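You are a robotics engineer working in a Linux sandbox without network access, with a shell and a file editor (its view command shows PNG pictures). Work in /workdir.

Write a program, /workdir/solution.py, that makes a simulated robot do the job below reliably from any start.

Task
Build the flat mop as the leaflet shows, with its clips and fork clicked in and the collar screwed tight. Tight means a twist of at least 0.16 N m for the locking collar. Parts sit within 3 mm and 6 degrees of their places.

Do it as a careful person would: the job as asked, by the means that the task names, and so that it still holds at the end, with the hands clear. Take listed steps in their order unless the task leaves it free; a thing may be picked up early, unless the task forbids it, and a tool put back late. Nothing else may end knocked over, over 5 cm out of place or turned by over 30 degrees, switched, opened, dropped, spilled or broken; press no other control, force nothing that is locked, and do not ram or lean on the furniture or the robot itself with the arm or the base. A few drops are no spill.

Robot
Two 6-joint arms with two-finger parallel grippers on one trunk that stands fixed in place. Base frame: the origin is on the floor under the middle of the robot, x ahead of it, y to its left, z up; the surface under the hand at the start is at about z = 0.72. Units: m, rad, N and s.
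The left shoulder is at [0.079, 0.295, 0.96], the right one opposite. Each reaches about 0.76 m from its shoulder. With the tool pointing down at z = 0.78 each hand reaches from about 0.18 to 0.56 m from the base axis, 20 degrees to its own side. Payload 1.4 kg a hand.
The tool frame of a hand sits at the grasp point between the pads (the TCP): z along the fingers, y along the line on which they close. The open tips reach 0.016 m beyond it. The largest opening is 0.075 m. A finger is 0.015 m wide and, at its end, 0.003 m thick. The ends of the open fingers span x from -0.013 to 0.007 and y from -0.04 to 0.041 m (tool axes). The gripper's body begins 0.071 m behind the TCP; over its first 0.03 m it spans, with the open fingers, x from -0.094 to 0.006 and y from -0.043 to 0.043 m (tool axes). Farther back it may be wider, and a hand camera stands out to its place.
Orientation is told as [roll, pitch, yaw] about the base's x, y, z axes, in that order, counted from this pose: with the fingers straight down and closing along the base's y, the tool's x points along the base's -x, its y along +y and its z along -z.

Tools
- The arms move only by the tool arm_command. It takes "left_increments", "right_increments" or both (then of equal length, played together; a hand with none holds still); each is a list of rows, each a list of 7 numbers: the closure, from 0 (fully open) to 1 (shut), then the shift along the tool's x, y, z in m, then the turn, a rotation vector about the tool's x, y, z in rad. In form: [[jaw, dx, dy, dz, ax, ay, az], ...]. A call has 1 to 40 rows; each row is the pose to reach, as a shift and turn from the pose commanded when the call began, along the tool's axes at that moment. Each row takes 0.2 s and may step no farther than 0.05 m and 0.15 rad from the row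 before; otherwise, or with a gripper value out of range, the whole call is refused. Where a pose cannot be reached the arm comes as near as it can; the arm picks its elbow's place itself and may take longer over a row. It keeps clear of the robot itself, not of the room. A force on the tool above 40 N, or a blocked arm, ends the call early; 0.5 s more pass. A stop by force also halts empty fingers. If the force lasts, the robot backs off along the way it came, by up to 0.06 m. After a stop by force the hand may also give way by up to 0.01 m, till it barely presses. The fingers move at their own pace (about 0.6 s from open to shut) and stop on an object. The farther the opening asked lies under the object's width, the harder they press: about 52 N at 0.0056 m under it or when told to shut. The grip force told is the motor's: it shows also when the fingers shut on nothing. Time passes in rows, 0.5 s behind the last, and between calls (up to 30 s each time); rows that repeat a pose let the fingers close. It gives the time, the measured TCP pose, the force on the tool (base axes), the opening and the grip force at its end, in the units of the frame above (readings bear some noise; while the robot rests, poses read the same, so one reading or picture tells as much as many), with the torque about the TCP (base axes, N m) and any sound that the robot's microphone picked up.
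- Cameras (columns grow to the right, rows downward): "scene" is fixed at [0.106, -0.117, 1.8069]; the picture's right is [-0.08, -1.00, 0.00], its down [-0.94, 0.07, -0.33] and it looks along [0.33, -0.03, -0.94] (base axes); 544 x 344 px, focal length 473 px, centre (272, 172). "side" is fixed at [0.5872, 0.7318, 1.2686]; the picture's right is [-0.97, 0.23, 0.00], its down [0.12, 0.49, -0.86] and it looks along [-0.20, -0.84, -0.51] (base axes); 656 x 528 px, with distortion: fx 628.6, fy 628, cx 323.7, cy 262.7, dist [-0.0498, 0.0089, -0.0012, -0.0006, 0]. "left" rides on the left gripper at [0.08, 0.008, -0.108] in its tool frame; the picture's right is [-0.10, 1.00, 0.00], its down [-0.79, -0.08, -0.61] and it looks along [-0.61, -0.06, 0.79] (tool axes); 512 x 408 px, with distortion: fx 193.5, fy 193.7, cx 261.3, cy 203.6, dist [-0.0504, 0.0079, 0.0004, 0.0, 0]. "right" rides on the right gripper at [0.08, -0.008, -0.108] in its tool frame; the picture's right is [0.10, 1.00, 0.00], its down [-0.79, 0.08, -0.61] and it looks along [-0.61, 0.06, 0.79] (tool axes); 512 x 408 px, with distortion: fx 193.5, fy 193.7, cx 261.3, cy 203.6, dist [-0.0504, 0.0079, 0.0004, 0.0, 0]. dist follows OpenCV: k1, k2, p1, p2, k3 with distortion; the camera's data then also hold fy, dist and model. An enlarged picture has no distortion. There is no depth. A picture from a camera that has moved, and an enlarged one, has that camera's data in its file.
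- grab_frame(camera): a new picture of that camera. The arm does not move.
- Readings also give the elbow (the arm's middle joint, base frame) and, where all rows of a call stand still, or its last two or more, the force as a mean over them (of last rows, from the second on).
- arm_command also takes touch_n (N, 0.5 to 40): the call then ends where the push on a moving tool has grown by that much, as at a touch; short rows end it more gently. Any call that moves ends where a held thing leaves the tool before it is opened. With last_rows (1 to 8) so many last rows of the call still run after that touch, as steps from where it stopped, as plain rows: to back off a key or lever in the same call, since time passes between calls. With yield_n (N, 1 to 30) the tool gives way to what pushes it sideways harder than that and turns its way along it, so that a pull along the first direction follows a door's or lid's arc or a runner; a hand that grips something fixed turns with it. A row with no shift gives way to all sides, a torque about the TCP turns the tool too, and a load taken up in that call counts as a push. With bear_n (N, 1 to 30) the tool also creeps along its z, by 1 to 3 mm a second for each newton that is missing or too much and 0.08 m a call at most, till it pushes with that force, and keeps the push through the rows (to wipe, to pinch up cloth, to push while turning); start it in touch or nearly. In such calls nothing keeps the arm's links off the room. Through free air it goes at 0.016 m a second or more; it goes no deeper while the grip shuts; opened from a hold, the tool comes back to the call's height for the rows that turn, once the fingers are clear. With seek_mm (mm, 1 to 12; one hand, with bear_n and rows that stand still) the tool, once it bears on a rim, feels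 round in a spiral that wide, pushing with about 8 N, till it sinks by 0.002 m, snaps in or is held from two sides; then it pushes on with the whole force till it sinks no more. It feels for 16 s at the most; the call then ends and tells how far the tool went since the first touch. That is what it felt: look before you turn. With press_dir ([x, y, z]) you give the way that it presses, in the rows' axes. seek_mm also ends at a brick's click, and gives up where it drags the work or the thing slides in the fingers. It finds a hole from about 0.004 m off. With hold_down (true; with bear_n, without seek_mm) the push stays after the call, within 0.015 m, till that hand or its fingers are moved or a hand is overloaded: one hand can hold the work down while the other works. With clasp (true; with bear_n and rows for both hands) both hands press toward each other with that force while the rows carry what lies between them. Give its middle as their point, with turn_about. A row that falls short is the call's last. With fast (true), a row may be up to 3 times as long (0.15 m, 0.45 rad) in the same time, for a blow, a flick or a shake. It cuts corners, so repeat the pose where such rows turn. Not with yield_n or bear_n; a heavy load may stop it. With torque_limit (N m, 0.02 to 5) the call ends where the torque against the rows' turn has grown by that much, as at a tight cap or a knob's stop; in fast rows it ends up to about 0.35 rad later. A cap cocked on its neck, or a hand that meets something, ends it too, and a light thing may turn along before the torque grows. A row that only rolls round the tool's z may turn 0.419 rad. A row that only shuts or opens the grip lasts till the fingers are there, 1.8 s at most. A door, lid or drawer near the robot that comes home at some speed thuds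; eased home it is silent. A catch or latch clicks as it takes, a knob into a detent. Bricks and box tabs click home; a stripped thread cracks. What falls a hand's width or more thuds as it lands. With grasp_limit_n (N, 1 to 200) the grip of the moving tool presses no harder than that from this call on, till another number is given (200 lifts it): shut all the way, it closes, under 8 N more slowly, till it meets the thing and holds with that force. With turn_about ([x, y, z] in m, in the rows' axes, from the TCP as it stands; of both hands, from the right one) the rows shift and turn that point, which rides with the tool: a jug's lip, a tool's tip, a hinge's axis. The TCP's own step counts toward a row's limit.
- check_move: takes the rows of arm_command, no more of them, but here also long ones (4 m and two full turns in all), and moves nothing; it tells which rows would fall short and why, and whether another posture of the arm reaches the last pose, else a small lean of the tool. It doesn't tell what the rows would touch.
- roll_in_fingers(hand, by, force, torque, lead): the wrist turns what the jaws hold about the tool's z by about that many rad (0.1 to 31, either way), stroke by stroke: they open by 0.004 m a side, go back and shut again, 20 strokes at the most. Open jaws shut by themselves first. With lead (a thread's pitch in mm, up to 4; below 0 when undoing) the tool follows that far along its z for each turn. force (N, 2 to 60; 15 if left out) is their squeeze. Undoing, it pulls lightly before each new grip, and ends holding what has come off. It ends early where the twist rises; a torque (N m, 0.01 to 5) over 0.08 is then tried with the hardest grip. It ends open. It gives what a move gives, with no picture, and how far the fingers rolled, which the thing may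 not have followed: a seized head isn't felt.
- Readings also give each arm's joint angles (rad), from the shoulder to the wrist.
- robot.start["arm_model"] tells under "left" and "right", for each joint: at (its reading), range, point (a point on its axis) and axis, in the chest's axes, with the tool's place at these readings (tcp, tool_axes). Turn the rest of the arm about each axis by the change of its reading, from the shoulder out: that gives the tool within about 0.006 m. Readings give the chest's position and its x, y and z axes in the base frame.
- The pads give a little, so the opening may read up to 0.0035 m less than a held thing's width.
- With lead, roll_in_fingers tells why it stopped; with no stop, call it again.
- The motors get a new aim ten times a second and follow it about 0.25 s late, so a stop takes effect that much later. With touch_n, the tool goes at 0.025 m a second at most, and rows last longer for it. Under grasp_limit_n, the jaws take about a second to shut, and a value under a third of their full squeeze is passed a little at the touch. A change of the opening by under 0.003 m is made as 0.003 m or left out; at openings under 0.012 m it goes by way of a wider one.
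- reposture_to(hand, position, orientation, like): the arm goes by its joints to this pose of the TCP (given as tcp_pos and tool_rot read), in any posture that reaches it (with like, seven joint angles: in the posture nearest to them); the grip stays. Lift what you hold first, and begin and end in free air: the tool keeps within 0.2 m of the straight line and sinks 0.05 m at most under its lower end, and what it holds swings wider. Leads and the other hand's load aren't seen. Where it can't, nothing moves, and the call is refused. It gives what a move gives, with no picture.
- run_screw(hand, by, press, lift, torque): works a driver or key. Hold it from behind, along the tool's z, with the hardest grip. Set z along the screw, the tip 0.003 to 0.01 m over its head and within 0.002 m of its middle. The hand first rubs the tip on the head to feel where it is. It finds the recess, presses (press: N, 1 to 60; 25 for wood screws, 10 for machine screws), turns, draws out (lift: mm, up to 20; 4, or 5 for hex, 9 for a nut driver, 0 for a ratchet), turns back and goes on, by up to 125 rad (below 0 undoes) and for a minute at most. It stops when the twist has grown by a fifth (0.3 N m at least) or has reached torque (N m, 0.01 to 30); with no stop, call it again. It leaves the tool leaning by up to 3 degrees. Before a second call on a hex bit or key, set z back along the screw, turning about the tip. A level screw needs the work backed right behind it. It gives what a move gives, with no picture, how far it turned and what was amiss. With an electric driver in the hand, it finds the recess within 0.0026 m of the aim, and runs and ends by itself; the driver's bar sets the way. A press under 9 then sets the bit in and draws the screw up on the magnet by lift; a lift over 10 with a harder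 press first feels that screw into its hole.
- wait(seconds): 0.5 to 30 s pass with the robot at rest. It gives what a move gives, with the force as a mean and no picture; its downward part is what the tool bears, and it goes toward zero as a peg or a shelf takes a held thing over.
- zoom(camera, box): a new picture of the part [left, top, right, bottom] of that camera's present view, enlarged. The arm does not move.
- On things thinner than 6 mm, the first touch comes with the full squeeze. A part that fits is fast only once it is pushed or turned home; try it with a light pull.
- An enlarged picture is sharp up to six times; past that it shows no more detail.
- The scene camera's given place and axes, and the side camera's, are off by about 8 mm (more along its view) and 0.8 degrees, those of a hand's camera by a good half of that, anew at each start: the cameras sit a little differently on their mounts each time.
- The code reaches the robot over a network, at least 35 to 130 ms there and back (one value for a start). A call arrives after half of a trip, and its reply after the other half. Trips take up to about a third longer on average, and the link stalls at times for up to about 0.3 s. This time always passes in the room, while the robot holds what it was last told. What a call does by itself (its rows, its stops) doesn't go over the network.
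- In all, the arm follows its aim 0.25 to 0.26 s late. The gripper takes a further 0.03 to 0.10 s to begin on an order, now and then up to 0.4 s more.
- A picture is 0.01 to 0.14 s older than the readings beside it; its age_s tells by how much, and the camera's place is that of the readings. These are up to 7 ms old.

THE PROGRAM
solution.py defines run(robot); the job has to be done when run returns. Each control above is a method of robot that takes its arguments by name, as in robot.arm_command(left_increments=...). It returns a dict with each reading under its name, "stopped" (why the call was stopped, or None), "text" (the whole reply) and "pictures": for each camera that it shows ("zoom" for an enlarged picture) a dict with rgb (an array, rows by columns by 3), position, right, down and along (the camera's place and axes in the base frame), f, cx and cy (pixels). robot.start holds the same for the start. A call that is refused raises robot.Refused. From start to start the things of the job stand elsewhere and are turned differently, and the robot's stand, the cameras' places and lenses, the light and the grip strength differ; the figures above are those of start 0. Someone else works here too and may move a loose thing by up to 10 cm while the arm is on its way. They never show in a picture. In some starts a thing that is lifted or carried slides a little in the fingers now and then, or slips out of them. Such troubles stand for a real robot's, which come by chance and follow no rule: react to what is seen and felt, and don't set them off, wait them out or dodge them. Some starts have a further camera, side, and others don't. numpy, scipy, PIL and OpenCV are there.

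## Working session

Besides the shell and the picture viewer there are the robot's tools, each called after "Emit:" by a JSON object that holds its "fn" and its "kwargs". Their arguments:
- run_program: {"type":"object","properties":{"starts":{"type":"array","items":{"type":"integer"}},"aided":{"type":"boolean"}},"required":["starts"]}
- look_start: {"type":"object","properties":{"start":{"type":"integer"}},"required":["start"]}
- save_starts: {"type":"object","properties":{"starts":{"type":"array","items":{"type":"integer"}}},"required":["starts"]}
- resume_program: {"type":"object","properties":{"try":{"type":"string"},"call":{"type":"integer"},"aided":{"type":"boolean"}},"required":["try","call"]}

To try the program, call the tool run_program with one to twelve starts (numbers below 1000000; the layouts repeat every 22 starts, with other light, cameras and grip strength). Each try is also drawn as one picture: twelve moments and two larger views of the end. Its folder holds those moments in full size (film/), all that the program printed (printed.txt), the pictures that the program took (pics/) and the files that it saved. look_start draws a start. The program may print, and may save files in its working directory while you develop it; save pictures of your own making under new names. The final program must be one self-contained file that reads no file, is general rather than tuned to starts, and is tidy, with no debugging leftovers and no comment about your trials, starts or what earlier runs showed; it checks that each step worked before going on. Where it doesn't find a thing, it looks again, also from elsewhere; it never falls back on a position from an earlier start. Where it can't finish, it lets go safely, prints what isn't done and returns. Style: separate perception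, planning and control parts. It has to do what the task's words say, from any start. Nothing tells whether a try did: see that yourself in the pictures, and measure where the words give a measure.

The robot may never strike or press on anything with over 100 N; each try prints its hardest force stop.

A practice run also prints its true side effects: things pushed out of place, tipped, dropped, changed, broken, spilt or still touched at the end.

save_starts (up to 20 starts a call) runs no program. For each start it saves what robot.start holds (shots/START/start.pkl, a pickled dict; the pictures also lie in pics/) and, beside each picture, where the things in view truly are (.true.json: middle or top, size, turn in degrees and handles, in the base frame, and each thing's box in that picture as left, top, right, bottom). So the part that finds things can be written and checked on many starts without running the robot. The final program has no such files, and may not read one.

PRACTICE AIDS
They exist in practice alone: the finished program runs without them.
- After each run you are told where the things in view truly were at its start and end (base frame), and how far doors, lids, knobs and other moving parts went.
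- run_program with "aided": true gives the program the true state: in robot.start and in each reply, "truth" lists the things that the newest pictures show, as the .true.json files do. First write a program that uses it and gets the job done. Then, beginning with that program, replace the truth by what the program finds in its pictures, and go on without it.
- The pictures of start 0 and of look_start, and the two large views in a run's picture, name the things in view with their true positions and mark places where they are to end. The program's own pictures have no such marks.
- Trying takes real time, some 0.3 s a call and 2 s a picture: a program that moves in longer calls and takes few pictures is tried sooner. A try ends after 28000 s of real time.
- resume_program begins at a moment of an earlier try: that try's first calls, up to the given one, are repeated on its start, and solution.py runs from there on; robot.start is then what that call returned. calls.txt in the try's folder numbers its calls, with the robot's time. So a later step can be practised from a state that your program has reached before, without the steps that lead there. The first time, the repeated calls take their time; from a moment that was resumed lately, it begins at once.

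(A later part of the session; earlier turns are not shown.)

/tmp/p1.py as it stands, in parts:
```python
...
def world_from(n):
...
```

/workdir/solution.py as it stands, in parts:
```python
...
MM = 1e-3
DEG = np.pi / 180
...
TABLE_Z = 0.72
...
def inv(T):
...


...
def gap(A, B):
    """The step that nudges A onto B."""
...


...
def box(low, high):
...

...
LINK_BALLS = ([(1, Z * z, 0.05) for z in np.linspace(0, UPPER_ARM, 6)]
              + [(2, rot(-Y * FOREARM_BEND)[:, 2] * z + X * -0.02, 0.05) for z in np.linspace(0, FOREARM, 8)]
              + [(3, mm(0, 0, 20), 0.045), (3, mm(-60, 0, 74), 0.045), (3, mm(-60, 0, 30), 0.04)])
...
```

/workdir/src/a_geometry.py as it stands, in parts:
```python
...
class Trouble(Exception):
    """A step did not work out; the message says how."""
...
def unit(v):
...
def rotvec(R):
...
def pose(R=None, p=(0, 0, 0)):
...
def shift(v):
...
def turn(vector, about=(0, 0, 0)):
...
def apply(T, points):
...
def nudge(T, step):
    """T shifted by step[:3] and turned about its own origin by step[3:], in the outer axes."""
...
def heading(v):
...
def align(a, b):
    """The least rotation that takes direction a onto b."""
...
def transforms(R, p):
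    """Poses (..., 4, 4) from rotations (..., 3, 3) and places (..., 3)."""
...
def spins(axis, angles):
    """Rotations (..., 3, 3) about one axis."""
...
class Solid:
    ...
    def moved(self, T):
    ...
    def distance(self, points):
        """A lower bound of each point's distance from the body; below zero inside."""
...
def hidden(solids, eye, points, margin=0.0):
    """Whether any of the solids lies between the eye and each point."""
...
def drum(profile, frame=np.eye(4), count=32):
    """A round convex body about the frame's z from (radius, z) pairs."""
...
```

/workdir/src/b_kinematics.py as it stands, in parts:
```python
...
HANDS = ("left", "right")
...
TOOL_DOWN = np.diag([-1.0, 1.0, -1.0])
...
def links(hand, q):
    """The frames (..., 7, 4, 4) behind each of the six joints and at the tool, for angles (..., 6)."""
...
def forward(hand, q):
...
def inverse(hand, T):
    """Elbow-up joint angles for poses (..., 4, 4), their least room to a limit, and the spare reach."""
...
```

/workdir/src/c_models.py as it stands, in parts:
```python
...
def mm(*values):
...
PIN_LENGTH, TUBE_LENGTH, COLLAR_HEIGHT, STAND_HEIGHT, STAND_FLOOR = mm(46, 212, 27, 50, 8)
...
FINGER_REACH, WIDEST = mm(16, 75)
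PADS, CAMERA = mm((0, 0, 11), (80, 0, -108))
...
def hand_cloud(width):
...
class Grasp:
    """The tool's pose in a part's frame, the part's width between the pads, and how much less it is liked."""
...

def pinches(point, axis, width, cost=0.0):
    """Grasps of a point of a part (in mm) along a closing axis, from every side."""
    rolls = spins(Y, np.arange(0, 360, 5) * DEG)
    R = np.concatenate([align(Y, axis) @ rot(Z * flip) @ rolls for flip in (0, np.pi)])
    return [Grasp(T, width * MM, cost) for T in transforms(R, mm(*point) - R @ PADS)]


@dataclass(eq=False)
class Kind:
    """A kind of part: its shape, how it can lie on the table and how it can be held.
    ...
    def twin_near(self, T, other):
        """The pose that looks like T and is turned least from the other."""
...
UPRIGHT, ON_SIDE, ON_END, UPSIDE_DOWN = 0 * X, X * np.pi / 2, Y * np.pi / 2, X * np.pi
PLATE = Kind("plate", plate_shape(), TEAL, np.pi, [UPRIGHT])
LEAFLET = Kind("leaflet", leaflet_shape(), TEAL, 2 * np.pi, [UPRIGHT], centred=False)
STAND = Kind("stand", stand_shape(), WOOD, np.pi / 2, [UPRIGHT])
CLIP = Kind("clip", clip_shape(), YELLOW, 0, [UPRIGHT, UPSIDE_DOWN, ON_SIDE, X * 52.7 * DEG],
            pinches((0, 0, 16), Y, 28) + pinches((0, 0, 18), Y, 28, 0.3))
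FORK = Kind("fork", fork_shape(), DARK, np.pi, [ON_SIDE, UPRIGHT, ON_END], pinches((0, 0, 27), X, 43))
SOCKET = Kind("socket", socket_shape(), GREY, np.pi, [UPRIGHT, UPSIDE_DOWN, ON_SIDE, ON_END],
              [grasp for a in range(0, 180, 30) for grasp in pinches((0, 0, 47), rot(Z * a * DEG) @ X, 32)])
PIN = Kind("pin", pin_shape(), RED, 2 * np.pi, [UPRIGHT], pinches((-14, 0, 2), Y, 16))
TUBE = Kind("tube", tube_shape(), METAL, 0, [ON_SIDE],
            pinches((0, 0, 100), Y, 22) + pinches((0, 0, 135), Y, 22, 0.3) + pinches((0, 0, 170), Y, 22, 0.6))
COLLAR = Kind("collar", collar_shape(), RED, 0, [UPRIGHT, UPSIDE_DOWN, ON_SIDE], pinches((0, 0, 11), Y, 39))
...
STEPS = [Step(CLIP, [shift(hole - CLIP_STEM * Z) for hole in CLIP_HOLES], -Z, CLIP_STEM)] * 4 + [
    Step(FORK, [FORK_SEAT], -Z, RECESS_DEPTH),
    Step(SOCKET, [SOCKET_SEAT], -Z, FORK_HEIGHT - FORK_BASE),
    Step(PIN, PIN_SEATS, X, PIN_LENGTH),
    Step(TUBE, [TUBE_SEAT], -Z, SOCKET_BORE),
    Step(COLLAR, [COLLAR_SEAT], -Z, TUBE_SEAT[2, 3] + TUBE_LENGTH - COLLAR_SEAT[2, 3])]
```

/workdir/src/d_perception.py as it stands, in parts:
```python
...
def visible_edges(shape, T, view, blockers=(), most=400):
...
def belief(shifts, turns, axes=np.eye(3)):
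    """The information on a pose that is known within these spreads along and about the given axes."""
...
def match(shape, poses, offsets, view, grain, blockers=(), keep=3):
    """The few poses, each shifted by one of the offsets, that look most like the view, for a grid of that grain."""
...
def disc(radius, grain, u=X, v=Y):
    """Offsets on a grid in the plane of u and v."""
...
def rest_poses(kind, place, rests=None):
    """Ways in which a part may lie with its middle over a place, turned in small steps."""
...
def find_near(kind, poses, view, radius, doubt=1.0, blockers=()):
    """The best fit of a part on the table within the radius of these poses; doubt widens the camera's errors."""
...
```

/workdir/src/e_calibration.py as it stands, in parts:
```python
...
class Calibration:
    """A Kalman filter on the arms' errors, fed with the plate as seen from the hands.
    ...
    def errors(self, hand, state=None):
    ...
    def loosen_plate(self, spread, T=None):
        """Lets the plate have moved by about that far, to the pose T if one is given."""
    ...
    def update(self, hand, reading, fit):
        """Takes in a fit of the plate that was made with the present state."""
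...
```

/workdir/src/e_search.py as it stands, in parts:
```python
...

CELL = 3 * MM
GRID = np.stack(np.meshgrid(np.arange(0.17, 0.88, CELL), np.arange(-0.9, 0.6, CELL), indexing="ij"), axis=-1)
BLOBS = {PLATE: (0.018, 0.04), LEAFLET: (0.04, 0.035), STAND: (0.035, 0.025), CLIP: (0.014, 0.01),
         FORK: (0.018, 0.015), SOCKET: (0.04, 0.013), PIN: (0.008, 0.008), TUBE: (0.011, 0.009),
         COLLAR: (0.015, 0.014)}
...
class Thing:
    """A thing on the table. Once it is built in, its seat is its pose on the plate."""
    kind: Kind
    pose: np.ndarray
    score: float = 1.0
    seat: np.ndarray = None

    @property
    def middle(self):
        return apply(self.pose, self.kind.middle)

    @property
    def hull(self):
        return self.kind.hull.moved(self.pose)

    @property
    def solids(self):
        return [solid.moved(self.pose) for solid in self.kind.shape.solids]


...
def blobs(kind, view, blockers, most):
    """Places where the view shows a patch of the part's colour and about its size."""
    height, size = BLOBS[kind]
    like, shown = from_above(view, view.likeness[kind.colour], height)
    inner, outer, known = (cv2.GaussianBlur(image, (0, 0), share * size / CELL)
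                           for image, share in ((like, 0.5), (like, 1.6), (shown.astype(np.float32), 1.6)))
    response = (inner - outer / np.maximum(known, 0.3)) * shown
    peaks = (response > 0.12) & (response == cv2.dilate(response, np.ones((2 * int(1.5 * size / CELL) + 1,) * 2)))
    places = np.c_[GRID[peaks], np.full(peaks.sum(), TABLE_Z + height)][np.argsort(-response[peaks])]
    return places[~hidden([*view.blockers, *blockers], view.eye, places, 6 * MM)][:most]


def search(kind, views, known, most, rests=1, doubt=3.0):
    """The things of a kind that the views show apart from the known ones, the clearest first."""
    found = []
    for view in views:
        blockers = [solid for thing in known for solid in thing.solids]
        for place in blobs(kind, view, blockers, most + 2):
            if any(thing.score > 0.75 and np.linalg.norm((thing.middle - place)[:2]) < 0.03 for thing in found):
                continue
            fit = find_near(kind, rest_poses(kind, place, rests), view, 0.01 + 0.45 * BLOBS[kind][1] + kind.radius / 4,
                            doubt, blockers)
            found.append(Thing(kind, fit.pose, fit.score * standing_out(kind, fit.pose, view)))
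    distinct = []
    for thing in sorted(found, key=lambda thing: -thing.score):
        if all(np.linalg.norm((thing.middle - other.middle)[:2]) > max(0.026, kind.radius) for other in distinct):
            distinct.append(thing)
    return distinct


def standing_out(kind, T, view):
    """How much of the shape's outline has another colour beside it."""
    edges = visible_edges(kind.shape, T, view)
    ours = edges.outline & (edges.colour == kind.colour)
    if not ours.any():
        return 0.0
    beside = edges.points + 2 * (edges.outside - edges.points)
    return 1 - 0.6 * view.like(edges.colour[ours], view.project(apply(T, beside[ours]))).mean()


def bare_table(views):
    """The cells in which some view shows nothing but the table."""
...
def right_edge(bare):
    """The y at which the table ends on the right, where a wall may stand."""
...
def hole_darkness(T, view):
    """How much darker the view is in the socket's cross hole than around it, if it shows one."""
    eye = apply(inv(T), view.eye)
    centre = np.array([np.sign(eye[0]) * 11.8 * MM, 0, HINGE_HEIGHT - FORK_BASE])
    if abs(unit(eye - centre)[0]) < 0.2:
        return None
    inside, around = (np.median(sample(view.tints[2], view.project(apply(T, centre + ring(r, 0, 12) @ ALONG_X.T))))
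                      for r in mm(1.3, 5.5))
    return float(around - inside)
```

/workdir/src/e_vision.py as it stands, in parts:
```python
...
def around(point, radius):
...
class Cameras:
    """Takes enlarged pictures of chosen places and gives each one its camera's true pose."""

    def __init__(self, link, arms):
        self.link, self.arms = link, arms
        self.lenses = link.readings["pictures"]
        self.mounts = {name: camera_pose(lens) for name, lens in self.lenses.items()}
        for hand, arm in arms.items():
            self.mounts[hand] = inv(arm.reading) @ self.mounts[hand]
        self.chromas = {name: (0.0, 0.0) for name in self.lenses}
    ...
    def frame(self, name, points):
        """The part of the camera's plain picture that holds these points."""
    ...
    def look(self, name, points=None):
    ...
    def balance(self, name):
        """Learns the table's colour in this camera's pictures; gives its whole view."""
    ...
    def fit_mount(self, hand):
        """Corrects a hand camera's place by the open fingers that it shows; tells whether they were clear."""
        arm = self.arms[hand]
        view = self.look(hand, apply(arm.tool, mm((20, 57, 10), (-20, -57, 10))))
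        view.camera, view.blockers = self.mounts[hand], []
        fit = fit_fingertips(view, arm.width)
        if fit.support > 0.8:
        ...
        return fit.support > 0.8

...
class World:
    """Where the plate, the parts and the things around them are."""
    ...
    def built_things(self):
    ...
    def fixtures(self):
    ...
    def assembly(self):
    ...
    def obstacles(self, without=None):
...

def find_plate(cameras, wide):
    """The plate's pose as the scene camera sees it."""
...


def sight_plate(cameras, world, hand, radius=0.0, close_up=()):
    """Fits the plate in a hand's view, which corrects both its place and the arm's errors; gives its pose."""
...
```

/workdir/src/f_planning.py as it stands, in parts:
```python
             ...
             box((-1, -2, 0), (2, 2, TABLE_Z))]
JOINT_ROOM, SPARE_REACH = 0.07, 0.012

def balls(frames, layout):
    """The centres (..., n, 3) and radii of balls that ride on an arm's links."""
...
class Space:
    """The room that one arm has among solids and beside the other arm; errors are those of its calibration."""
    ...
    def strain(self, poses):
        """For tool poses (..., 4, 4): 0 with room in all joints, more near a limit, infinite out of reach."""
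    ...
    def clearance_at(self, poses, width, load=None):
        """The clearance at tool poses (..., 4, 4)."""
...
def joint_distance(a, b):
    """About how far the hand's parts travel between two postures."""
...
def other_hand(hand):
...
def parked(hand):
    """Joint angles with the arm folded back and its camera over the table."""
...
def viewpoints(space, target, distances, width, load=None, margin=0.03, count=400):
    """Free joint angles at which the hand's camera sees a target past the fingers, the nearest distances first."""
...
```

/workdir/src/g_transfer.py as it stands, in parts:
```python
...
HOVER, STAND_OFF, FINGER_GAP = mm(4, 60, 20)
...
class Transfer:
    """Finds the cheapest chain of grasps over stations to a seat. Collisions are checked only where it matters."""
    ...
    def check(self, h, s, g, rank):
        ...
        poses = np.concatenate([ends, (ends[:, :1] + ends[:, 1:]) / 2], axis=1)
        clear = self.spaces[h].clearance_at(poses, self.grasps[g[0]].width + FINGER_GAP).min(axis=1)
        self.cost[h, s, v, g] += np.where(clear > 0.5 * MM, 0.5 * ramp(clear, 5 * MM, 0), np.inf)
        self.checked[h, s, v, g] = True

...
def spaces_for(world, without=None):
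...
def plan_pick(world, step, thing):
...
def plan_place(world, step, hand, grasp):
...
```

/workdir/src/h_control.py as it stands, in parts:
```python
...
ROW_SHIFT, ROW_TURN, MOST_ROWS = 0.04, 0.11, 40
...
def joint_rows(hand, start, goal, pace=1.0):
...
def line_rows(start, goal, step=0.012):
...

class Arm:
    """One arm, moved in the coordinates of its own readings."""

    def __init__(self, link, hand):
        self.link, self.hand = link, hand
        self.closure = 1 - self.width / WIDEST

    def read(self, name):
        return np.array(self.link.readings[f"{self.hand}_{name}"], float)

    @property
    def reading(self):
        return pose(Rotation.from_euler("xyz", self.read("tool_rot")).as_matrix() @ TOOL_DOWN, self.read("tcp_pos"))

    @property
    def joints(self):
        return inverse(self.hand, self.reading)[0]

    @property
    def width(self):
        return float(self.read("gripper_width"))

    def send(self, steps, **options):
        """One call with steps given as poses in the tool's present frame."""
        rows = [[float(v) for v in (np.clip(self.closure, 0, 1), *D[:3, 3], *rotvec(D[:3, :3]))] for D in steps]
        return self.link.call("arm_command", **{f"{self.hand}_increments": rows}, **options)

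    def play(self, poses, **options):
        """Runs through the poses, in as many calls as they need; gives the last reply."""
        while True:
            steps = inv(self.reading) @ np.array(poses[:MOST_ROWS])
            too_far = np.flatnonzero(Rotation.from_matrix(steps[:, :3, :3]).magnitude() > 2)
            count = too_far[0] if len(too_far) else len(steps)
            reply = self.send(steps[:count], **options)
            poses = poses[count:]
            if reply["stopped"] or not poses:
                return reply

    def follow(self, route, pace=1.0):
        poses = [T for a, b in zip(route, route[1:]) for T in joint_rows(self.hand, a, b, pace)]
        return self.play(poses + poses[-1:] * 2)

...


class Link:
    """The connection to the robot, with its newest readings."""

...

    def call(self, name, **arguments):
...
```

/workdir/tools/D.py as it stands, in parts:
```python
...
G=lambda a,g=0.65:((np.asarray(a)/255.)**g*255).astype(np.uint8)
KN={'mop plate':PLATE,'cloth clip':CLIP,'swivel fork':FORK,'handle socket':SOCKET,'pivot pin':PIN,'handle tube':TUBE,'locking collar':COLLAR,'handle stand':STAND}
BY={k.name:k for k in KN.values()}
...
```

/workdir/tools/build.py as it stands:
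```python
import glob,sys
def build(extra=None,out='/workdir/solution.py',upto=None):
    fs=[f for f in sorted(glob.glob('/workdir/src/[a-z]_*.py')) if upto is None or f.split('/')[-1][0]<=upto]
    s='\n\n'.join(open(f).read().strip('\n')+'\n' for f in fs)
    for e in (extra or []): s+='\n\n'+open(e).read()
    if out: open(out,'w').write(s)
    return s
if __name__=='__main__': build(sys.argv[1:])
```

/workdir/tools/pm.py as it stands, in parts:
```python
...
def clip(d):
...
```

```bash
cd /workdir && python - <<'E'
p='src/c_models.py'; s=open(p).read()
a=s.index('def pinches'); b=s.index('@dataclass(eq=False)\nclass Kind')
s=s[:a]+'''def pinches(point, axis, width, cost=0.0, short=0.0):
    """Grasps of a point of a part along a closing axis, from every side; the pads may stop short of it (all in mm)."""
    R = align(Y, axis) @ spins(Y, np.arange(0, 360, 3.75) * DEG)
    return [Grasp(T, width * MM, cost) for T in transforms(R, mm(*point) - R @ (PADS + short * MM * Z))]


'''+s[b:]
s=s.replace('''[ON_SIDE, UPRIGHT, ON_END], pinches((0, 0, 27), X, 43))''','''[ON_SIDE, UPRIGHT, ON_END],
            pinches((0, 0, 27), X, 43) + pinches((17, 0, 22), Z, 44, 2) + pinches((17, 0, 22), -Z, 44, 2))''')
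s=s.replace('''[UPRIGHT], pinches((-14, 0, 2), Y, 16))''','''[UPRIGHT],
           [grasp for sign in (1, -1) for grasp in pinches((-14, 0, 2), sign * Y, 16) + pinches((-12, 0, 0), sign * X, 24, 4, 9)])''')
open(p,'w').write(s)
p='src/f_planning.py'; s=open(p).read()
s=s.replace('JOINT_ROOM, SPARE_REACH = 0.07, 0.012','JOINT_ROOM, SPARE_REACH = 0.05, 0.006')
open(p,'w').write(s)
p='src/g_transfer.py'; s=open(p).read()
s=s.replace('''        clear = self.spaces[h].clearance_at(poses, self.grasps[g[0]].width + FINGER_GAP).min(axis=1)
''','''        clear = self.spaces[h].clearance_at(poses, max(self.grasps[k].width for k in g) + FINGER_GAP).min(axis=1)
''')
open(p,'w').write(s)
E
(tools/py /tmp/p1.py 4 8  > /tmp/o1 & tools/py /tmp/p1.py 10 17 > /tmp/o2; wait); cat /tmp/o1 /tmp/o2; grep -m3 -A12 "touch" runs/006_start0/printed.txt | head -40; head -c 1500 runs/006_start0/calls.txt
```

```text
4 11s cl:r-3,r-3 cl:l0,l0 cl:l48,l48 cl:r26,r26 fo:r0,r0,l45,l-44,l0,l0 so:r0,r0 pi:r0,r0 tu:r-22,r-22 co:r-7,r-7,r-48,r-48
8 12s cl:l0,l0 cl:r0,r0 cl:l-7,l-7 cl:r0,r0 FORK so:r30,r29 pi:r33,r33,r0,r0 tu:r-22,r-22 co:r-3,r-3,r-48,r-48
10 7s cl:l-18,l-18 cl:r-3,r-3 cl:r26,r26 cl:l52,l52 fo:l0,l0,r52,r-37 so:r0,r0 PIN tu:r-22,r-22 co:r-3,r-3,r-48,r-48
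17 9s cl:l-7,l-7 cl:l0,l0 cl:l29,l29 cl:l0,l0 fo:r45,r-44,r0,r0 so:r15,r15 pi:r48,r48 tu:r-30,r-30 co:r22,r22,r-48,r-48
1 2.3 s arm_command
2 2.4 s zoom
3 5.3 s arm_command
4 5.4 s zoom
5 10.2 s arm_command
6 10.3 s zoom
7 16.4 s arm_command
8 16.5 s zoom
9 18.8 s arm_command
10 19.0 s zoom
11 23.4 s arm_command
12 23.5 s zoom
13 25.4 s arm_command
14 25.5 s zoom
15 27.6 s arm_command
16 27.7 s zoom
17 31.7 s arm_command
18 31.8 s zoom
19 35.7 s arm_command
20 35.8 s zoom
21 38.2 s arm_command
22 38.3 s zoom
23 41.4 s arm_command
24 43.6 s arm_command
25 45.8 s arm_command
26 45.9 s zoom
27 48.9 s arm_command
28 49.0 s zoom
29 53.1 s arm_command
30 53.2 s zoom
31 55.9 s arm_command
32 56.0 s zoom
33 58.0 s arm_command
34 58.1 s zoom
35 59.5 s arm_command
36 59.6 s zoom
37 61.3 s arm_command
38 63.3 s arm_command
39 63.4 s zoom
40 64.8 s arm_command
41 65.0 s zoom
42 66.8 s arm_command
43 66.9 s zoom
44 69.8 s arm_command
45 71.8 s arm_command
46 73.8 s arm_command
47 73.9 s zoom
48 76.2 s arm_command
49 76.3 s zoom
```

```bash
cd /workdir && cat > /tmp/p2.py <<'E'
import sys; sys.path.insert(0,'/tmp')
from p1 import *
for n,k in ((8,FORK),(10,PIN)):
    w=world_from(n); w.loose=[t for t in w.loose if t.kind is not CLIP]
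    for th in w.loose:
        if th.kind is not k: continue
        print([(t.kind.name,(t.middle-th.middle)[:2].round(3)) for t in w.loose+[w.stand] if np.linalg.norm(t.middle-th.middle)<.25])
        for h in HANDS:
            sp=spaces_for(w,th)[HANDS.index(h)]
            T=((th.pose@k.twins)[:,None]@np.array([g.tool for g in k.grasps])).reshape(-1,4,4); W=np.tile([g.width for g in k.grasps],len(k.twins))[T[:,2,2]<.2]; T=T[T[:,2,2]<.2]
            a=np.isfinite(sp.strain(T)); 
            for t,wd in list(zip(T[a],W[a]))[:]:
                tl=np.degrees(np.arccos(-t[2,2]))
                if tl<56: print(n,h,'tilt %.0f'%tl,wd,'spare %.3f'%inverse(h,t)[2],'clear %.4f'%sp.clearance_at(t,wd+.02),'table %.4f'%(apply(t,hand_cloud(wd))[:,2].min()-.72))
E
tools/py /tmp/p2.py
```

```text
[('socket', array([-0.07 , -0.039])), ('fork', array([0., 0.]))]
8 left tilt 52 0.043000000000000003 spare 0.024 clear -0.0145 table 0.0080
8 left tilt 49 0.043000000000000003 spare 0.015 clear -0.0131 table 0.0083
8 right tilt 52 0.043000000000000003 spare 0.026 clear -0.0145 table 0.0080
8 right tilt 49 0.043000000000000003 spare 0.015 clear -0.0131 table 0.0083
[('pin', array([0., 0.]))]
10 right tilt 52 0.016 spare 0.037 clear -0.0074 table 0.0020
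10 right tilt 49 0.016 spare 0.027 clear -0.0087 table 0.0023
10 right tilt 45 0.016 spare 0.016 clear 0.0002 table 0.0024
```

```bash
cd /workdir && cat >> /tmp/p2.py <<'E'
print(w.stand.middle,th.middle)
for t in T[a][:0]: pass
sp=spaces_for(w,th)[1]; a=np.isfinite(sp.strain(T)); 
for t in T[a]:
    if np.degrees(np.arccos(-t[2,2]))<56:
        q=inverse('right',t)[0]; F=links('right',q); c,r=balls(F,LINK_BALLS[2:]); print(q)
        for s in sp.solids:
            d=(s.distance(c)-r); e=s.distance(apply(t,hand_cloud(.036)))
            if min(d.min(),e.min())<0.004: print('  ',s.low,s.high,d.min().round(4),d.argmin(),e.min().round(4),hand_cloud(.036)[e.argmin()])
E
tools/py /tmp/p2.py | tail -12
```

```text
10 right tilt 45 0.016 spare 0.016 clear 0.0002 table 0.0024
[ 0.549 -0.399  0.745] [ 0.31  -0.406  0.733]
[0.291 1.271 1.006 0.071 0.519 0.454]
   [-1. -2.  0.] [2.   2.   0.72] 0.1457 12 0.002 [ 0.095 -0.023 -0.1  ]
   [ 0.302 -0.263  0.727] [ 0.566 -0.061  0.738] 0.1277 12 -0.0044 [ 0.103 -0.018 -0.129]
   [ 0.291 -0.275  0.72 ] [ 0.577 -0.049  0.726] 0.1402 12 -0.0023 [ 0.112 -0.023 -0.123]
[0.281 1.303 0.892 0.214 0.482 0.477]
   [-1. -2.  0.] [2.   2.   0.72] 0.1551 13 0.0023 [ 0.006 -0.018  0.016]
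   [ 0.302 -0.263  0.727] [ 0.566 -0.061  0.738] 0.1371 13 -0.0057 [ 0.1   -0.008 -0.106]
[0.27  1.356 0.743 0.371 0.444 0.496]
   [-1. -2.  0.] [2.   2.   0.72] 0.1588 13 0.0024 [ 0.006 -0.018  0.016]
   [ 0.302 -0.263  0.727] [ 0.566 -0.061  0.738] 0.1408 13 0.0032 [ 0.095 -0.023 -0.1  ]
```

View /workdir/shots/10/pics/000_scene.png

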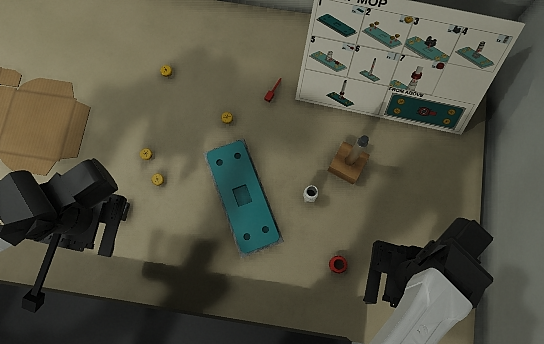

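```bash
cd /workdir && python - <<'E'
p='src/h_control.py'; s=open(p).read()
a=s.index('class Arm:'); b=s.index('class Link:')
s=s[:a]+'''class Arm:
    """One arm. It is told true poses, which its calibration turns into those of its readings."""

    def __init__(self, link, hand, calibration):
        self.link, self.hand, self.calibration = link, hand, calibration
        self.closure = 1 - self.width / WIDEST

    def read(self, name):
        return np.array(self.link.readings[f"{self.hand}_{name}"], float)

    @property
    def reading(self):
        return pose(Rotation.from_euler("xyz", self.read("tool_rot")).as_matrix() @ TOOL_DOWN, self.read("tcp_pos"))

    @property
    def tool(self):
        return self.calibration.tool(self.hand, self.reading)

    @property
    def joints(self):
        return inverse(self.hand, self.tool)[0]

    @property
    def width(self):
        return float(self.read("gripper_width"))

    def posture(self, tool):
        """The joint readings at which the tool has this pose."""
        return inverse(self.hand, self.calibration.reading(self.hand, tool))[0]

    def send(self, steps, **options):
        """One call with steps given as poses in the tool's present frame."""
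        rows = [[float(v) for v in (np.clip(self.closure, 0, 1), *D[:3, 3], *rotvec(D[:3, :3]))] for D in steps]
        return self.link.call("arm_command", **{f"{self.hand}_increments": rows}, **options)

    def play(self, readings, **options):
        """Runs through poses of the readings, in as many calls as they need; a stop is trouble unless a touch is asked for."""
        while True:
            steps = inv(self.reading) @ np.array(readings[:MOST_ROWS])
            too_far = np.flatnonzero(Rotation.from_matrix(steps[:, :3, :3]).magnitude() > 2)
            count = too_far[0] if len(too_far) else len(steps)
            reply = self.send(steps[:count], **options)
            readings = readings[count:]
            if reply["stopped"] and not options:
                raise Trouble(f"the {self.hand} arm stopped: {reply['stopped']}")
            if reply["stopped"] or not readings:
                return reply

    def follow(self, postures, pace=1.0):
        postures = [inverse(self.hand, self.reading)[0], *postures]
        readings = [T for a, b in zip(postures, postures[1:]) for T in joint_rows(self.hand, a, b, pace)]
        self.play(readings + readings[-1:] * 2)

    def travel(self, route):
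        self.follow([self.posture(T) for T in forward(self.hand, route[1:])])

    def run_up(self, tool, way):
        """Joint shifts from which to come to a pose so that each joint already moves as it will along the way."""
        back = self.posture(shift(-0.012 * unit(way)) @ tool) - self.posture(tool)
        return np.where(back < -0.002, -1, 1) * np.clip(np.abs(back), 0.018, 0.07)

    def settle(self, tool, run_up):
        """Comes to a pose with a run-up; from one such stop to the next, play and friction cancel out."""
        goal = self.posture(tool)
        self.follow([goal + run_up, goal + run_up, goal], 0.5)

    def slide(self, tool, step=0.012, **options):
        readings = [self.calibration.reading(self.hand, T) for T in line_rows(self.tool, tool, step)]
        return self.play(readings + readings[-1:] * 2, **options)

    def open_to(self, width, **options):
        self.closure = 1 - min(width, WIDEST) / WIDEST
        return self.send([np.eye(4)], **options)


'''+s[b:]
open(p,'w').write(s)

p='src/e_search.py'; s=open(p).read()
a=s.index('def search(kind'); b=s.index('def standing_out')
s=s[:a]+'''def search(kind, views, known, most, rests=1, doubt=3.0, found=()):
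    """The things of a kind that the views show apart from the known ones, with those found before; clearest first."""
    found, blockers = list(found), [solid for thing in known for solid in thing.solids]
    places = [(*blob, view) for view in views for blob in blobs(kind, view, blockers, most + 2)]
    for _, place, view in sorted(places, key=lambda item: -item[0])[:3 * most + 6]:
        sure = [thing for thing in found if thing.score > SURE]
        if len(sure) >= most:
            break
        if any(np.linalg.norm((thing.middle - place)[:2]) < 0.035 for thing in sure):
            continue
        radius = 0.01 + 0.45 * BLOBS[kind][1] + kind.radius / 4
        fit = find_near(kind, rest_poses(kind, place, rests), view, radius, doubt, blockers)
        new = Thing(kind, fit.pose, fit.score * standing_out(kind, fit.pose, view))
        same = [thing for thing in found if np.linalg.norm((thing.middle - new.middle)[:2]) < max(0.027, kind.radius)]
        if all(new.score > thing.score for thing in same):
            found = [thing for thing in found if thing not in same] + [new]
    return sorted(found, key=lambda thing: -thing.score)


'''+s[b:]
s=s.replace('''    """Places where the view shows a patch of the part's colour and about its size."""''','''    """Places where the view shows a patch of the part's colour and about its size, each after its clearness."""''')
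s=s.replace('''    places = np.c_[GRID[peaks], np.full(peaks.sum(), TABLE_Z + height)][np.argsort(-response[peaks])]
    return places[~hidden([*view.blockers, *blockers], view.eye, places, 6 * MM)][:most]
''','''    places = np.c_[GRID[peaks], np.full(peaks.sum(), TABLE_Z + height)]
    free = ~hidden([*view.blockers, *blockers], view.eye, places, 6 * MM)
    return sorted(zip(response[peaks][free], places[free]), key=lambda blob: -blob[0])[:most]
''')
s=s.replace('CELL = 3 * MM\n','SURE, LIKELY = 0.65, 0.4\nCELL = 3 * MM\n')
s=s.replace('''    """A thing on the table. Once it is built in, its seat is its pose on the plate."""
    kind: Kind
    pose: np.ndarray
    score: float = 1.0
    seat: np.ndarray = None
''','''    """A thing with its pose, and how well the pictures bore that out."""
    kind: Kind
    pose: np.ndarray
    score: float = 1.0
''')
open(p,'w').write(s)

p='src/e_vision.py'; s=open(p).read()
a=s.index('def find_plate')
s=s[:a]+'''@dataclass
class Load:
    """A part in a hand, with its pose in the tool's frame."""
    hand: str
    kind: Kind
    pose: np.ndarray
    width: float

    @property
    def cloud(self):
        return apply(self.pose, self.kind.cloud)


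def find_plate(cameras, wide):
    """The plate's pose as the scene camera sees it."""
    fits = []
    for _, place in blobs(PLATE, wide, [], 4):
        view = cameras.look("scene", around(place, 0.19))
        fits.append(find_near(PLATE, rest_poses(PLATE, place), view, 0.06, 10))
        if fits[-1].score > SURE:
            break
    best = max(fits, key=lambda fit: fit.score, default=None)
    if best is None or best.score < LIKELY:
        raise Trouble("the plate is not in sight")
    return best.pose


def sight_plate(cameras, world, hand, radius=0.0, close_ups=(), load=None):
    """Fits the plate in a hand's view, which corrects both its place and the arm's errors; gives its pose.

    With a radius, it is first searched for that far around its last place.
    """
    arm, T = cameras.arms[hand], world.plate
    views = [cameras.look(hand, np.vstack([around(corner, 0.01 + radius) for corner in world.built_things()[0].hull.corners])),
             *close_ups]
    things = world.loose + [world.stand] + [load and Thing(load.kind, arm.tool @ load.pose)]
    blockers = [solid for thing in things if thing for solid in thing.solids]
    if radius:
        T = find_near(PLATE, [T @ turn(Z * a * radius) for a in (-2, 0, 2)], views[0], radius, 10, blockers).pose
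    fit = fit_edges(world.assembly(), T, views, belief(0.01, 0.05), 4 * MM, blockers)
    if fit.score < 0.5:
        raise Trouble("the plate is not where it was")
    in_tool = inv(arm.tool) @ fit.pose
    world.calibration.update(hand, arm.reading, fit)
    return arm.tool @ in_tool


def sight_load(view, tool, load, blockers=(), afresh=False):
    """The pose of a held part in the tool's frame; afresh, it is searched for as if it had slid or swung."""
    pads = tool @ shift(PADS)
    shape = load.kind.shape.moved(shift(-PADS) @ load.pose)
    prior = belief(mm(3, 0.6, 3), np.array([1.5, 6, 1.5]) * DEG, tool[:3, :3])
    fit = fit_edges(shape, pads, [view], prior, 2.5 * MM, blockers)
    if afresh or fit.score < SURE:
        swung = [pads @ turn(Y * a * DEG) for a in range(-42, 43, 6)]
        starts = match(shape, swung, disc(0.014, 2 * MM, tool[:3, 0], tool[:3, 2]), view, 2 * MM, blockers)
        fits = [fit_edges(shape, T, [view], prior, 3 * MM, blockers) for T in starts]
        best = max(fits, key=lambda other: other.score, default=fit)
        fit = best if best.score > fit.score + 0.03 else fit
    if fit.score < 0.35:
        raise Trouble(f"the {load.kind.name} is not seen in the fingers")
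    return inv(tool) @ fit.pose @ shift(-PADS) @ load.pose


def sight_thing(cameras, world, hand, thing, radius):
    """The fit of a loose thing within the radius of its last place, in a hand's view."""
    kind, blockers = thing.kind, world.blockers(thing)
    view = cameras.look(hand, np.vstack([around(corner, radius + 0.005) for corner in thing.hull.corners]))
    lean = 2 * DEG if kind is TUBE else 0.6 * DEG
    prior = belief((0.02, 0.02, 2.5 * MM), (lean, lean, 0.3))
    turns = (0,) if not kind.period and thing.pose[2, 2] > 0.9 else (-10, 0, 10)
    poses = [turn(Z * a * DEG, thing.middle) @ thing.pose for a in turns]
    fits = [fit_edges(kind.shape, T, [view], prior, 3 * MM, blockers)
            for T in match(kind.shape, poses, disc(radius, 2 * MM), view, 2 * MM, blockers, keep=2)]
    if kind is not TUBE and all(fit.score < 0.7 for fit in fits):
        fits.append(find_near(kind, rest_poses(kind, thing.middle, 1), view, radius, 2, blockers))
    fit = max(fits, key=lambda fit: fit.score, default=None)
    if fit is None or fit.score < LIKELY:
        raise Trouble(f"the {kind.name} is not where it was")
    if kind is SOCKET and abs(fit.pose[2, 2]) > 0.9:
        across = fit_edges(kind.shape, fit.pose @ turn(Z * np.pi / 2), [view], prior, 2 * MM, blockers)
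        fit = max((fit, across), key=lambda fit: hole_darkness(fit.pose, view))
    return fit
'''
open(p,'w').write(s)
p='src/e_search.py'; s=open(p).read()
s=s.replace('''    """How much darker the view is in the socket's cross hole than around it, if it shows one."""''','''    """How much darker the view is in the socket's cross hole than around it; middling if it shows none."""''').replace('''< 0.2:
        return None''','''< 0.3:
        return 0.15''')
open(p,'w').write(s)
E
cat > src/i_worker.py <<'E'
# =============================================================================
# Control: looking around, taking and putting down
# =============================================================================

class Worker:
    """Moves the arms among the things on the table and keeps the world up to date."""

    def __init__(self, robot):
        self.link, calibration = Link(robot), Calibration()
        self.arms = {hand: Arm(self.link, hand, calibration) for hand in HANDS}
        self.cameras, self.world = Cameras(self.link, self.arms), World(calibration)
        self.load = None
        self.unknown = []

    def space(self, hand):
        return Space(hand, self.world.calibration.errors(hand), self.world.obstacles() + self.unknown,
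                     self.arms[other_hand(hand)].joints)

    def cargo(self, hand):
        return self.load.cloud if self.load and self.load.hand == hand else None

    def travel(self, hand, joints):
        arm = self.arms[hand]
        route = self.space(hand).route(arm.joints, joints, arm.width, self.cargo(hand))
        if route is None:
            raise Trouble(f"the {hand} arm finds no free way")
        arm.travel(route)

    def park(self, *hands):
        for hand in hands:
            if joint_distance(self.arms[hand].joints, parked(hand)) > 0.03:
                self.travel(hand, parked(hand))

    def go(self, hand, tool):
        self.park(other_hand(hand))
        self.travel(hand, inverse(hand, tool)[0])

    def wake(self):
        """Parks the arms over whatever lies below them, and fits the cameras and the arms to the scene."""
        world, cameras = self.world, self.cameras
        for hand, arm in self.arms.items():
            self.unknown = [box((0.3, -1, 0), (1, 1, min(arm.tool[2, 3] - 0.03, 0.99)))]
            world.wall = min(-0.62, arm.tool[1, 3] - 0.1)
            if arm.width < WIDEST - 2 * MM:
                arm.open_to(WIDEST)
            self.park(hand)
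        wide = [cameras.balance(name) for name in HANDS + ("scene",)][-1]
        world.calibration.loosen_plate(0, find_plate(cameras, wide))
        mounted = {hand: cameras.fit_mount(hand) for hand in HANDS}
        seen = world.plate
        for hand in HANDS:
            sight_plate(cameras, world, hand, 0.05)
        cameras.mounts["scene"] = shift((world.plate - seen)[:3, 3]) @ cameras.mounts["scene"]
        wide.camera = cameras.pose("scene")
        world.leaflet = next(iter(search(LEAFLET, [wide], world.built_things(), 1, doubt=10)), None)
        tiles = cameras.tiles("scene")
        world.wall = right_edge(bare_table(tiles))
        world.stand = next(iter(search(STAND, tiles, world.fixtures(), 1, doubt=6)), None)
        self.unknown = [box((0.15, -1, 0), (1, 1, TABLE_Z + 0.085))]
        if world.stand:
            self.unknown.append(drum(((0.04, 0), (0.04, 0.23)), world.stand.pose, 12))
        for hand in HANDS:
            self.calibrate(hand, mounted[hand])
        self.unknown = []

    def calibrate(self, hand, mounted):
        """Looks at the plate from postures that differ as much as they can."""
        arm = self.arms[hand]
        self.park(other_hand(hand))
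        choices = viewpoints(self.space(hand), self.world.plate[:3, 3], (0.25, 0.3, 0.36, 0.43, 0.5), WIDEST)
        visited = [arm.joints]
        for _ in range(4 if choices else 0):
            visited.append(max(choices, key=lambda q: min(np.linalg.norm(q - other) for other in visited)))
            self.travel(hand, visited[-1])
            mounted = mounted or self.cameras.fit_mount(hand)
            sight_plate(self.cameras, self.world, hand, 0.03 if len(visited) < 4 else 0.012)

    def survey(self, steps):
        """Finds the plate, the stand and the parts that these steps need."""
        world, cameras = self.world, self.cameras
        self.park(*HANDS)
        seen = PLATE.twin_near(find_plate(cameras, cameras.look("scene")), world.plate)
        world.loose = []
        world.calibration.loosen_plate(0.02, seen)
        sight_plate(cameras, world, "right", 0.03)
        correction = gap(seen, world.plate) * (1, 1, 1, 0, 0, 1)
        cameras.mounts["scene"] = nudge(shift(seen[:3, 3]), correction) @ shift(-seen[:3, 3]) @ cameras.mounts["scene"]
        views = cameras.tiles("scene")
        world.bare = bare_table(views)
        world.stand = None
        world.stand = next(iter(search(STAND, views, world.fixtures(), 1)), None)
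        kinds = [step.kind for step in steps]
        if TUBE in kinds:
            world.loose.append(Thing(TUBE, world.stand.pose @ shift(STAND_FLOOR * Z)))
        for kind in (CLIP, COLLAR, PIN, FORK, SOCKET):
            if kind in kinds:
                world.loose += search(kind, views, world.fixtures() + world.loose, kinds.count(kind))[:kinds.count(kind)]

    def pick(self, step, thing):
        """Takes a part as the plan for its step says, after a close look at it."""
        for _ in range(4):
            visit = plan_pick(self.world, step, thing)
            arm, planned = self.arms[visit.hand], thing.pose
            self.park(other_hand(arm.hand))
            arm.open_to(visit.grasp.width + FINGER_GAP)
            hover = visit.tool @ shift(-STAND_OFF * Z)
            self.go(arm.hand, hover)
            run_up = arm.run_up(hover, hover[:3, 2])
            arm.settle(hover, run_up)
            fit = sight_thing(self.cameras, self.world, arm.hand, thing, 0.02)
            thing.pose = thing.kind.twin_near(fit.pose, planned)
            tool = thing.pose @ inv(planned) @ visit.tool
            change = gap(visit.tool, tool)
            if np.linalg.norm(change[:3]) < 6 * MM and np.linalg.norm(change[3:]) < 5 * DEG:
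                break
        else:
            raise Trouble(f"the {thing.kind.name} does not keep its place")
        arm.settle(tool @ shift(-STAND_OFF * Z), run_up)
        arm.slide(tool @ shift(-0.025 * Z))
        arm.slide(tool, 0.005, touch_n=10)
        if np.linalg.norm(gap(arm.tool, tool)[:3]) > 5 * MM:
            raise Trouble(f"the fingers met something on the way to the {thing.kind.name}")
        in_hand = inv(arm.tool) @ thing.pose
        arm.open_to(0)
        if abs(arm.width + 1.5 * MM - visit.grasp.width) > 5 * MM:
            raise Trouble(f"the fingers missed the {thing.kind.name}")
        self.world.loose.remove(thing)
        in_hand[1, 3] = inv(visit.grasp.tool)[1, 3]
        self.load = Load(arm.hand, thing.kind, in_hand, visit.grasp.width)
        arm.slide(shift(visit.station.out) @ arm.tool, 0.008)
        self.check_load(afresh=True)

    def check_load(self, afresh=False, also=()):
        """Measures how the part sits in the fingers; gives the view, which also holds the further points."""
        load, arm = self.load, self.arms[self.load.hand]
        corners = apply(arm.tool @ load.pose, load.kind.hull.corners)
        view = self.cameras.look(load.hand, np.vstack([around(point, 0.01) for point in (*corners, *also)]))
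        load.pose = sight_load(view, arm.tool, load, self.world.blockers(), afresh)
        return view

    def let_go(self):
        """Opens the fingers and draws them back; the part's pose is given."""
        load, self.load = self.load, None
        arm = self.arms[load.hand]
        part = arm.tool @ load.pose
        arm.open_to(load.width + FINGER_GAP * 0.8)
        arm.slide(arm.tool @ shift(-STAND_OFF * Z), 0.008)
        return part

    def put_down(self, visit):
        """Sets the held part down at a station on the way, and looks where it has come to lie."""
        load, arm = self.load, self.arms[visit.hand]
        hover = shift(visit.station.out) @ visit.tool
        self.go(arm.hand, hover)
        run_up = arm.run_up(hover, -Z)
        arm.settle(hover, run_up)
        self.check_load()
        arm.settle(shift(0.01 * Z) @ visit.pose @ inv(load.pose), run_up)
        arm.slide(shift(-2 * MM * Z) @ visit.pose @ inv(load.pose), 0.002, touch_n=5)
        thing = Thing(load.kind, self.let_go())
        self.world.loose.append(thing)
        thing.pose = sight_thing(self.cameras, self.world, arm.hand, thing, 0.01).pose
        return thing

    def line_up(self, step, visit, tolerance=0.4 * MM):
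        """Brings the held part by sight to just before its seat; gives the seat's pose."""
        load, arm = self.load, self.arms[visit.hand]
        before = shift(-(step.depth + HOVER) * step.way)
        tip = step.way * (load.kind.hull.corners @ step.way).max()
        seat = visit.pose
        way = seat[:3, :3] @ step.way
        target = shift(-6 * MM * way) @ seat @ before @ inv(load.pose)
        self.go(arm.hand, shift(-0.008 * way) @ target)
        run_up = arm.run_up(target, way)
        for attempt in range(7):
            arm.settle(target, run_up)
            close_up = self.check_load(also=[apply(seat @ before, tip) + 0.012 * way])
            plate = sight_plate(self.cameras, self.world, arm.hand, 0, [close_up], load)
            part = arm.tool @ load.pose
            seat = load.kind.twin_near(plate @ visit.station.seat, part)
            target = seat @ before @ inv(load.pose)
            miss = apply(inv(seat @ before) @ part, tip) - tip
            aside, lean = np.linalg.norm(np.cross(miss, step.way)), np.linalg.norm(gap(part, seat)[3:])
            note("line", attempt, miss * 1000, gap(part, seat)[3:] / DEG)
            if aside < tolerance * (1 + attempt / 4) and lean < 1.5 * DEG and abs(miss @ step.way) < 2 * MM:
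                break
        return seat
E
cat > src/j_main.py <<'E'
def note(*a): pass
def insert(worker, step, visit):
    load, arm = worker.load, worker.arms[visit.hand]
    seat = worker.line_up(step, visit)
    way = seat[:3, :3] @ step.way
    start = arm.tool
    left = (seat - start @ load.pose)[:3, 3] @ way
    arm.slide(shift((left + 2 * MM) * way) @ start, 0.003, touch_n=10)
    note("in", (left - (arm.tool - start)[:3, 3] @ way) * 1000, (arm.tool - start)[:3, 3] * 1000)
    arm.send([np.eye(4)] * 12, bear_n=25, press_dir=[float(v) for v in arm.tool[:3, :3].T @ way])
    note("pressed", (left - (arm.tool - start)[:3, 3] @ way) * 1000, (arm.tool - start)[:3, 3] * 1000)
    worker.let_go()
    worker.world.built.append((step.kind, visit.station.seat))
    worker.world.calibration.loosen_plate(2 * MM)
    sight_plate(worker.cameras, worker.world, arm.hand)


def do_step(worker, step):
    thing = min((thing for thing in worker.world.loose if thing.kind is step.kind), key=lambda thing: thing.middle[0])
    for _ in range(5):
        worker.pick(step, thing)
        load = worker.load
        visit = plan_place(worker.world, step, load.hand, Grasp(inv(load.pose), load.width))
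        if visit.station.seat is not None:
            return insert(worker, step, visit)
        thing = worker.put_down(visit)
E
cat > tools/x_debug.py <<'E'
import pickle, time, os, sys, traceback, json
np.set_printoptions(precision=2, suppress=True, linewidth=200)
_LOG = open('log.txt', 'w'); _N = [0]; _W = [None]; _TRUTH = {}; _FITS = []
def note(*a):
    print('[%d %.0fs]' % (_N[0], time.process_time()), *[('%.3f' % x if isinstance(x, float) else x) for x in a], file=_LOG, flush=True)
_call = Link.call
def _logged(self, name, **kw):
    _N[0] += 1
    r = _call(self, name, **kw)
    for t in r.get('truth', []):
        if 'size' in t: _TRUTH.setdefault(t['name'], []).append((_N[0], t))
    if name != 'zoom':
        h = 'left' if 'left_increments' in kw else 'right'
        opts = {k: v for k, v in kw.items() if 'increments' not in k}
        txt = r['text']; lines = [l for l in txt.split('\n') if not l.startswith(('left_', 'right_', 'time', 'chest'))]
        rows = kw.get(h + '_increments', [])
        if opts or r['stopped'] or len(rows) == 1 or len(lines) > 1:
            note('  cmd', h, len(rows), {k: (np.round(v, 2) if isinstance(v, list) else v) for k, v in opts.items()}, 'F', np.array(r[h + '_wrist_force']), 'T', np.array(r[h + '_torque']), 'w %.1f' % (r[h + '_gripper_width'] * 1000), '|', ' / '.join(lines)[:400])
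    return r
Link.call = _logged
KN={'mop plate':PLATE,'cloth clip':CLIP,'swivel fork':FORK,'handle socket':SOCKET,'pivot pin':PIN,'handle tube':TUBE,'locking collar':COLLAR,'handle stand':STAND}
def _truth(kind, middle):
    name = [n for n, k in KN.items() if k is kind]
    ts = _TRUTH.get(name[0], []) if name else []
    if not ts: return ''
    ts = [t for n, t in ts if n >= ts[-1][0] - (8 if kind is CLIP else 0)]
    t = min(ts[::-1], key=lambda t: np.linalg.norm(t['centre'] - middle))
    return 'err %s true %s yaw %s tilt %s' % (((middle - t['centre']) * 1000).round(1), t['centre'], t['yaw'], t['tilt'])
def _save(view, shape, T, txt, blockers=()):
    im = ((np.clip(view.image, 0, 255) / 255) ** 0.65 * 255).astype(np.uint8)
    e = visible_edges(shape, T, view, blockers)
    for p, w in zip(e.uv, e.weight): cv2.circle(im, (int(round(p[0])), int(round(p[1]))), 1, (0, 255, 0) if w == 1 else (255, 0, 255), -1)
    cv2.putText(im, txt, (4, 22), 0, 0.7, (255, 255, 0), 2)
    cv2.imwrite('fit_%03d_%s.jpg' % (_N[0], txt.split()[0]), im[..., ::-1])
_fit = fit_edges
def fit_edges(shape, T, views, *a, **k):
    f = _fit(shape, T, views, *a, **k); _FITS.append((f, shape, views)); del _FITS[:-40]; return f
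def _wrap(name, last=False):
    inner = globals()[name]
    def outer(*a, **k):
        del _FITS[:]
        try: return inner(*a, **k)
        finally:
            if _FITS:
                f, shape, views = _FITS[-1] if last else max(_FITS, key=lambda x: x[0].score)
                txt = '%s %.2f %.2f n%d' % (name.split('_')[1], f.support, f.colour, f.count)
                _save(views[-1], shape, f.pose, txt)
                extra = ''
                if name == 'sight_thing': extra = a[3].kind.name + ' ' + _truth(a[3].kind, apply(f.pose, a[3].kind.middle)) + ' yaw %.1f' % np.degrees(heading(f.pose[:3, 0]))
                if name == 'sight_plate': extra = _truth(PLATE, apply(a[1].plate, PLATE.middle)) + ' yaw %.1f' % np.degrees(heading(a[1].plate[:3, 0]))
                if name == 'sight_load': extra = gap(a[1] @ shift(PADS), f.pose); extra = np.r_[extra[:3] @ a[1][:3, :3] * 1000, extra[3:] @ a[1][:3, :3] / DEG]
                note(' ', txt, extra)
    globals()[name] = outer
_wrap('sight_thing'); _wrap('sight_plate', True); _wrap('sight_load'); _wrap('find_plate'); _wrap('fit_fingertips')
_first = Transfer.first_visit
def _first_logged(self, *a):
    v = _first(self, *a)
    note('plan', ','.join(u.hand[0] + '%d' % (np.degrees(np.arccos(-u.tool[2, 2].clip(-1, 1))) * np.sign(-u.tool[2, 0])) for u in self.chain), 'cost', float(self.total), 'at', v.tool[:3, 3])
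    return v
Transfer.first_visit = _first_logged
_survey = Worker.survey
def _survey_logged(self, *a, **k):
    try: return _survey(self, *a, **k)
    finally:
        for t in self.world.loose + [self.world.stand, self.world.leaflet]:
            if t: note('  found', t.kind.name, t.score, t.middle, _truth(t.kind, t.middle))
        note('  wall', self.world.wall)
Worker.survey = _survey_logged
_KINDS = [PLATE, LEAFLET, STAND, CLIP, FORK, SOCKET, PIN, TUBE, COLLAR]
def checkpoint(w, tag):
    wd = w.world; th = lambda t: t and (_KINDS.index(t.kind), t.pose, t.score)
    seats = [s for st in STEPS for s in st.seats]
    d = dict(n=_N[0], state=wd.calibration.state, spread=wd.calibration.spread, built=[(_KINDS.index(k), [i for i, s in enumerate(seats) if s is T][0]) for k, T in wd.built],
             loose=[th(t) for t in wd.loose], stand=th(wd.stand), leaflet=th(wd.leaflet), bare=wd.bare, wall=wd.wall, mounts=w.cameras.mounts, chromas=w.cameras.chromas,
             lenses={k: dict(v, rgb=np.zeros(v['rgb'].shape, bool)) for k, v in w.cameras.lenses.items()}, closure={h: a.closure for h, a in w.arms.items()},
             load=w.load and (w.load.hand, _KINDS.index(w.load.kind), w.load.pose, w.load.width))
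    import gzip; pickle.dump(d, gzip.open('ck_%03d.pkl' % _N[0], 'wb')); note('CHECKPOINT', tag)
def restore(robot, path):
    import gzip; d = pickle.load(gzip.open(path)); robot.start['pictures'] = d['lenses']; w = Worker(robot); wd = w.world; _N[0] = d['n']
    th = lambda t: t and Thing(_KINDS[t[0]], t[1], t[2]); seats = [s for st in STEPS for s in st.seats]
    wd.calibration.state, wd.calibration.spread = d['state'], d['spread']; wd.built = [(_KINDS[k], seats[i]) for k, i in d['built']]
    wd.loose = [th(t) for t in d['loose']]; wd.stand, wd.leaflet, wd.bare, wd.wall = th(d['stand']), th(d['leaflet']), d['bare'], d['wall']
    w.cameras.mounts, w.cameras.chromas = d['mounts'], d['chromas']
    for h, a in w.arms.items(): a.closure = d['closure'][h]
    if d['load']: w.load = Load(d['load'][0], _KINDS[d['load'][1]], *d['load'][2:])
    return w
def guarded(f):
    def run(robot):
        try: f(robot)
        except Exception as e:
            note(traceback.format_exc()[-900:]); print('ended:', repr(e)[:150])
        note('END')
    return run
E
cat > tools/x_exp.py <<'E'
@guarded
def run(robot):
    w = Worker(robot); w.wake(); w.survey(STEPS)
    for k, step in enumerate(STEPS[:2]):
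        checkpoint(w, k); do_step(w, step)
    checkpoint(w, 'end')
E
python tools/build.py tools/x_debug.py tools/x_exp.py && python -c "import solution"; rm -f log.txt
```

```text
(no output)
```

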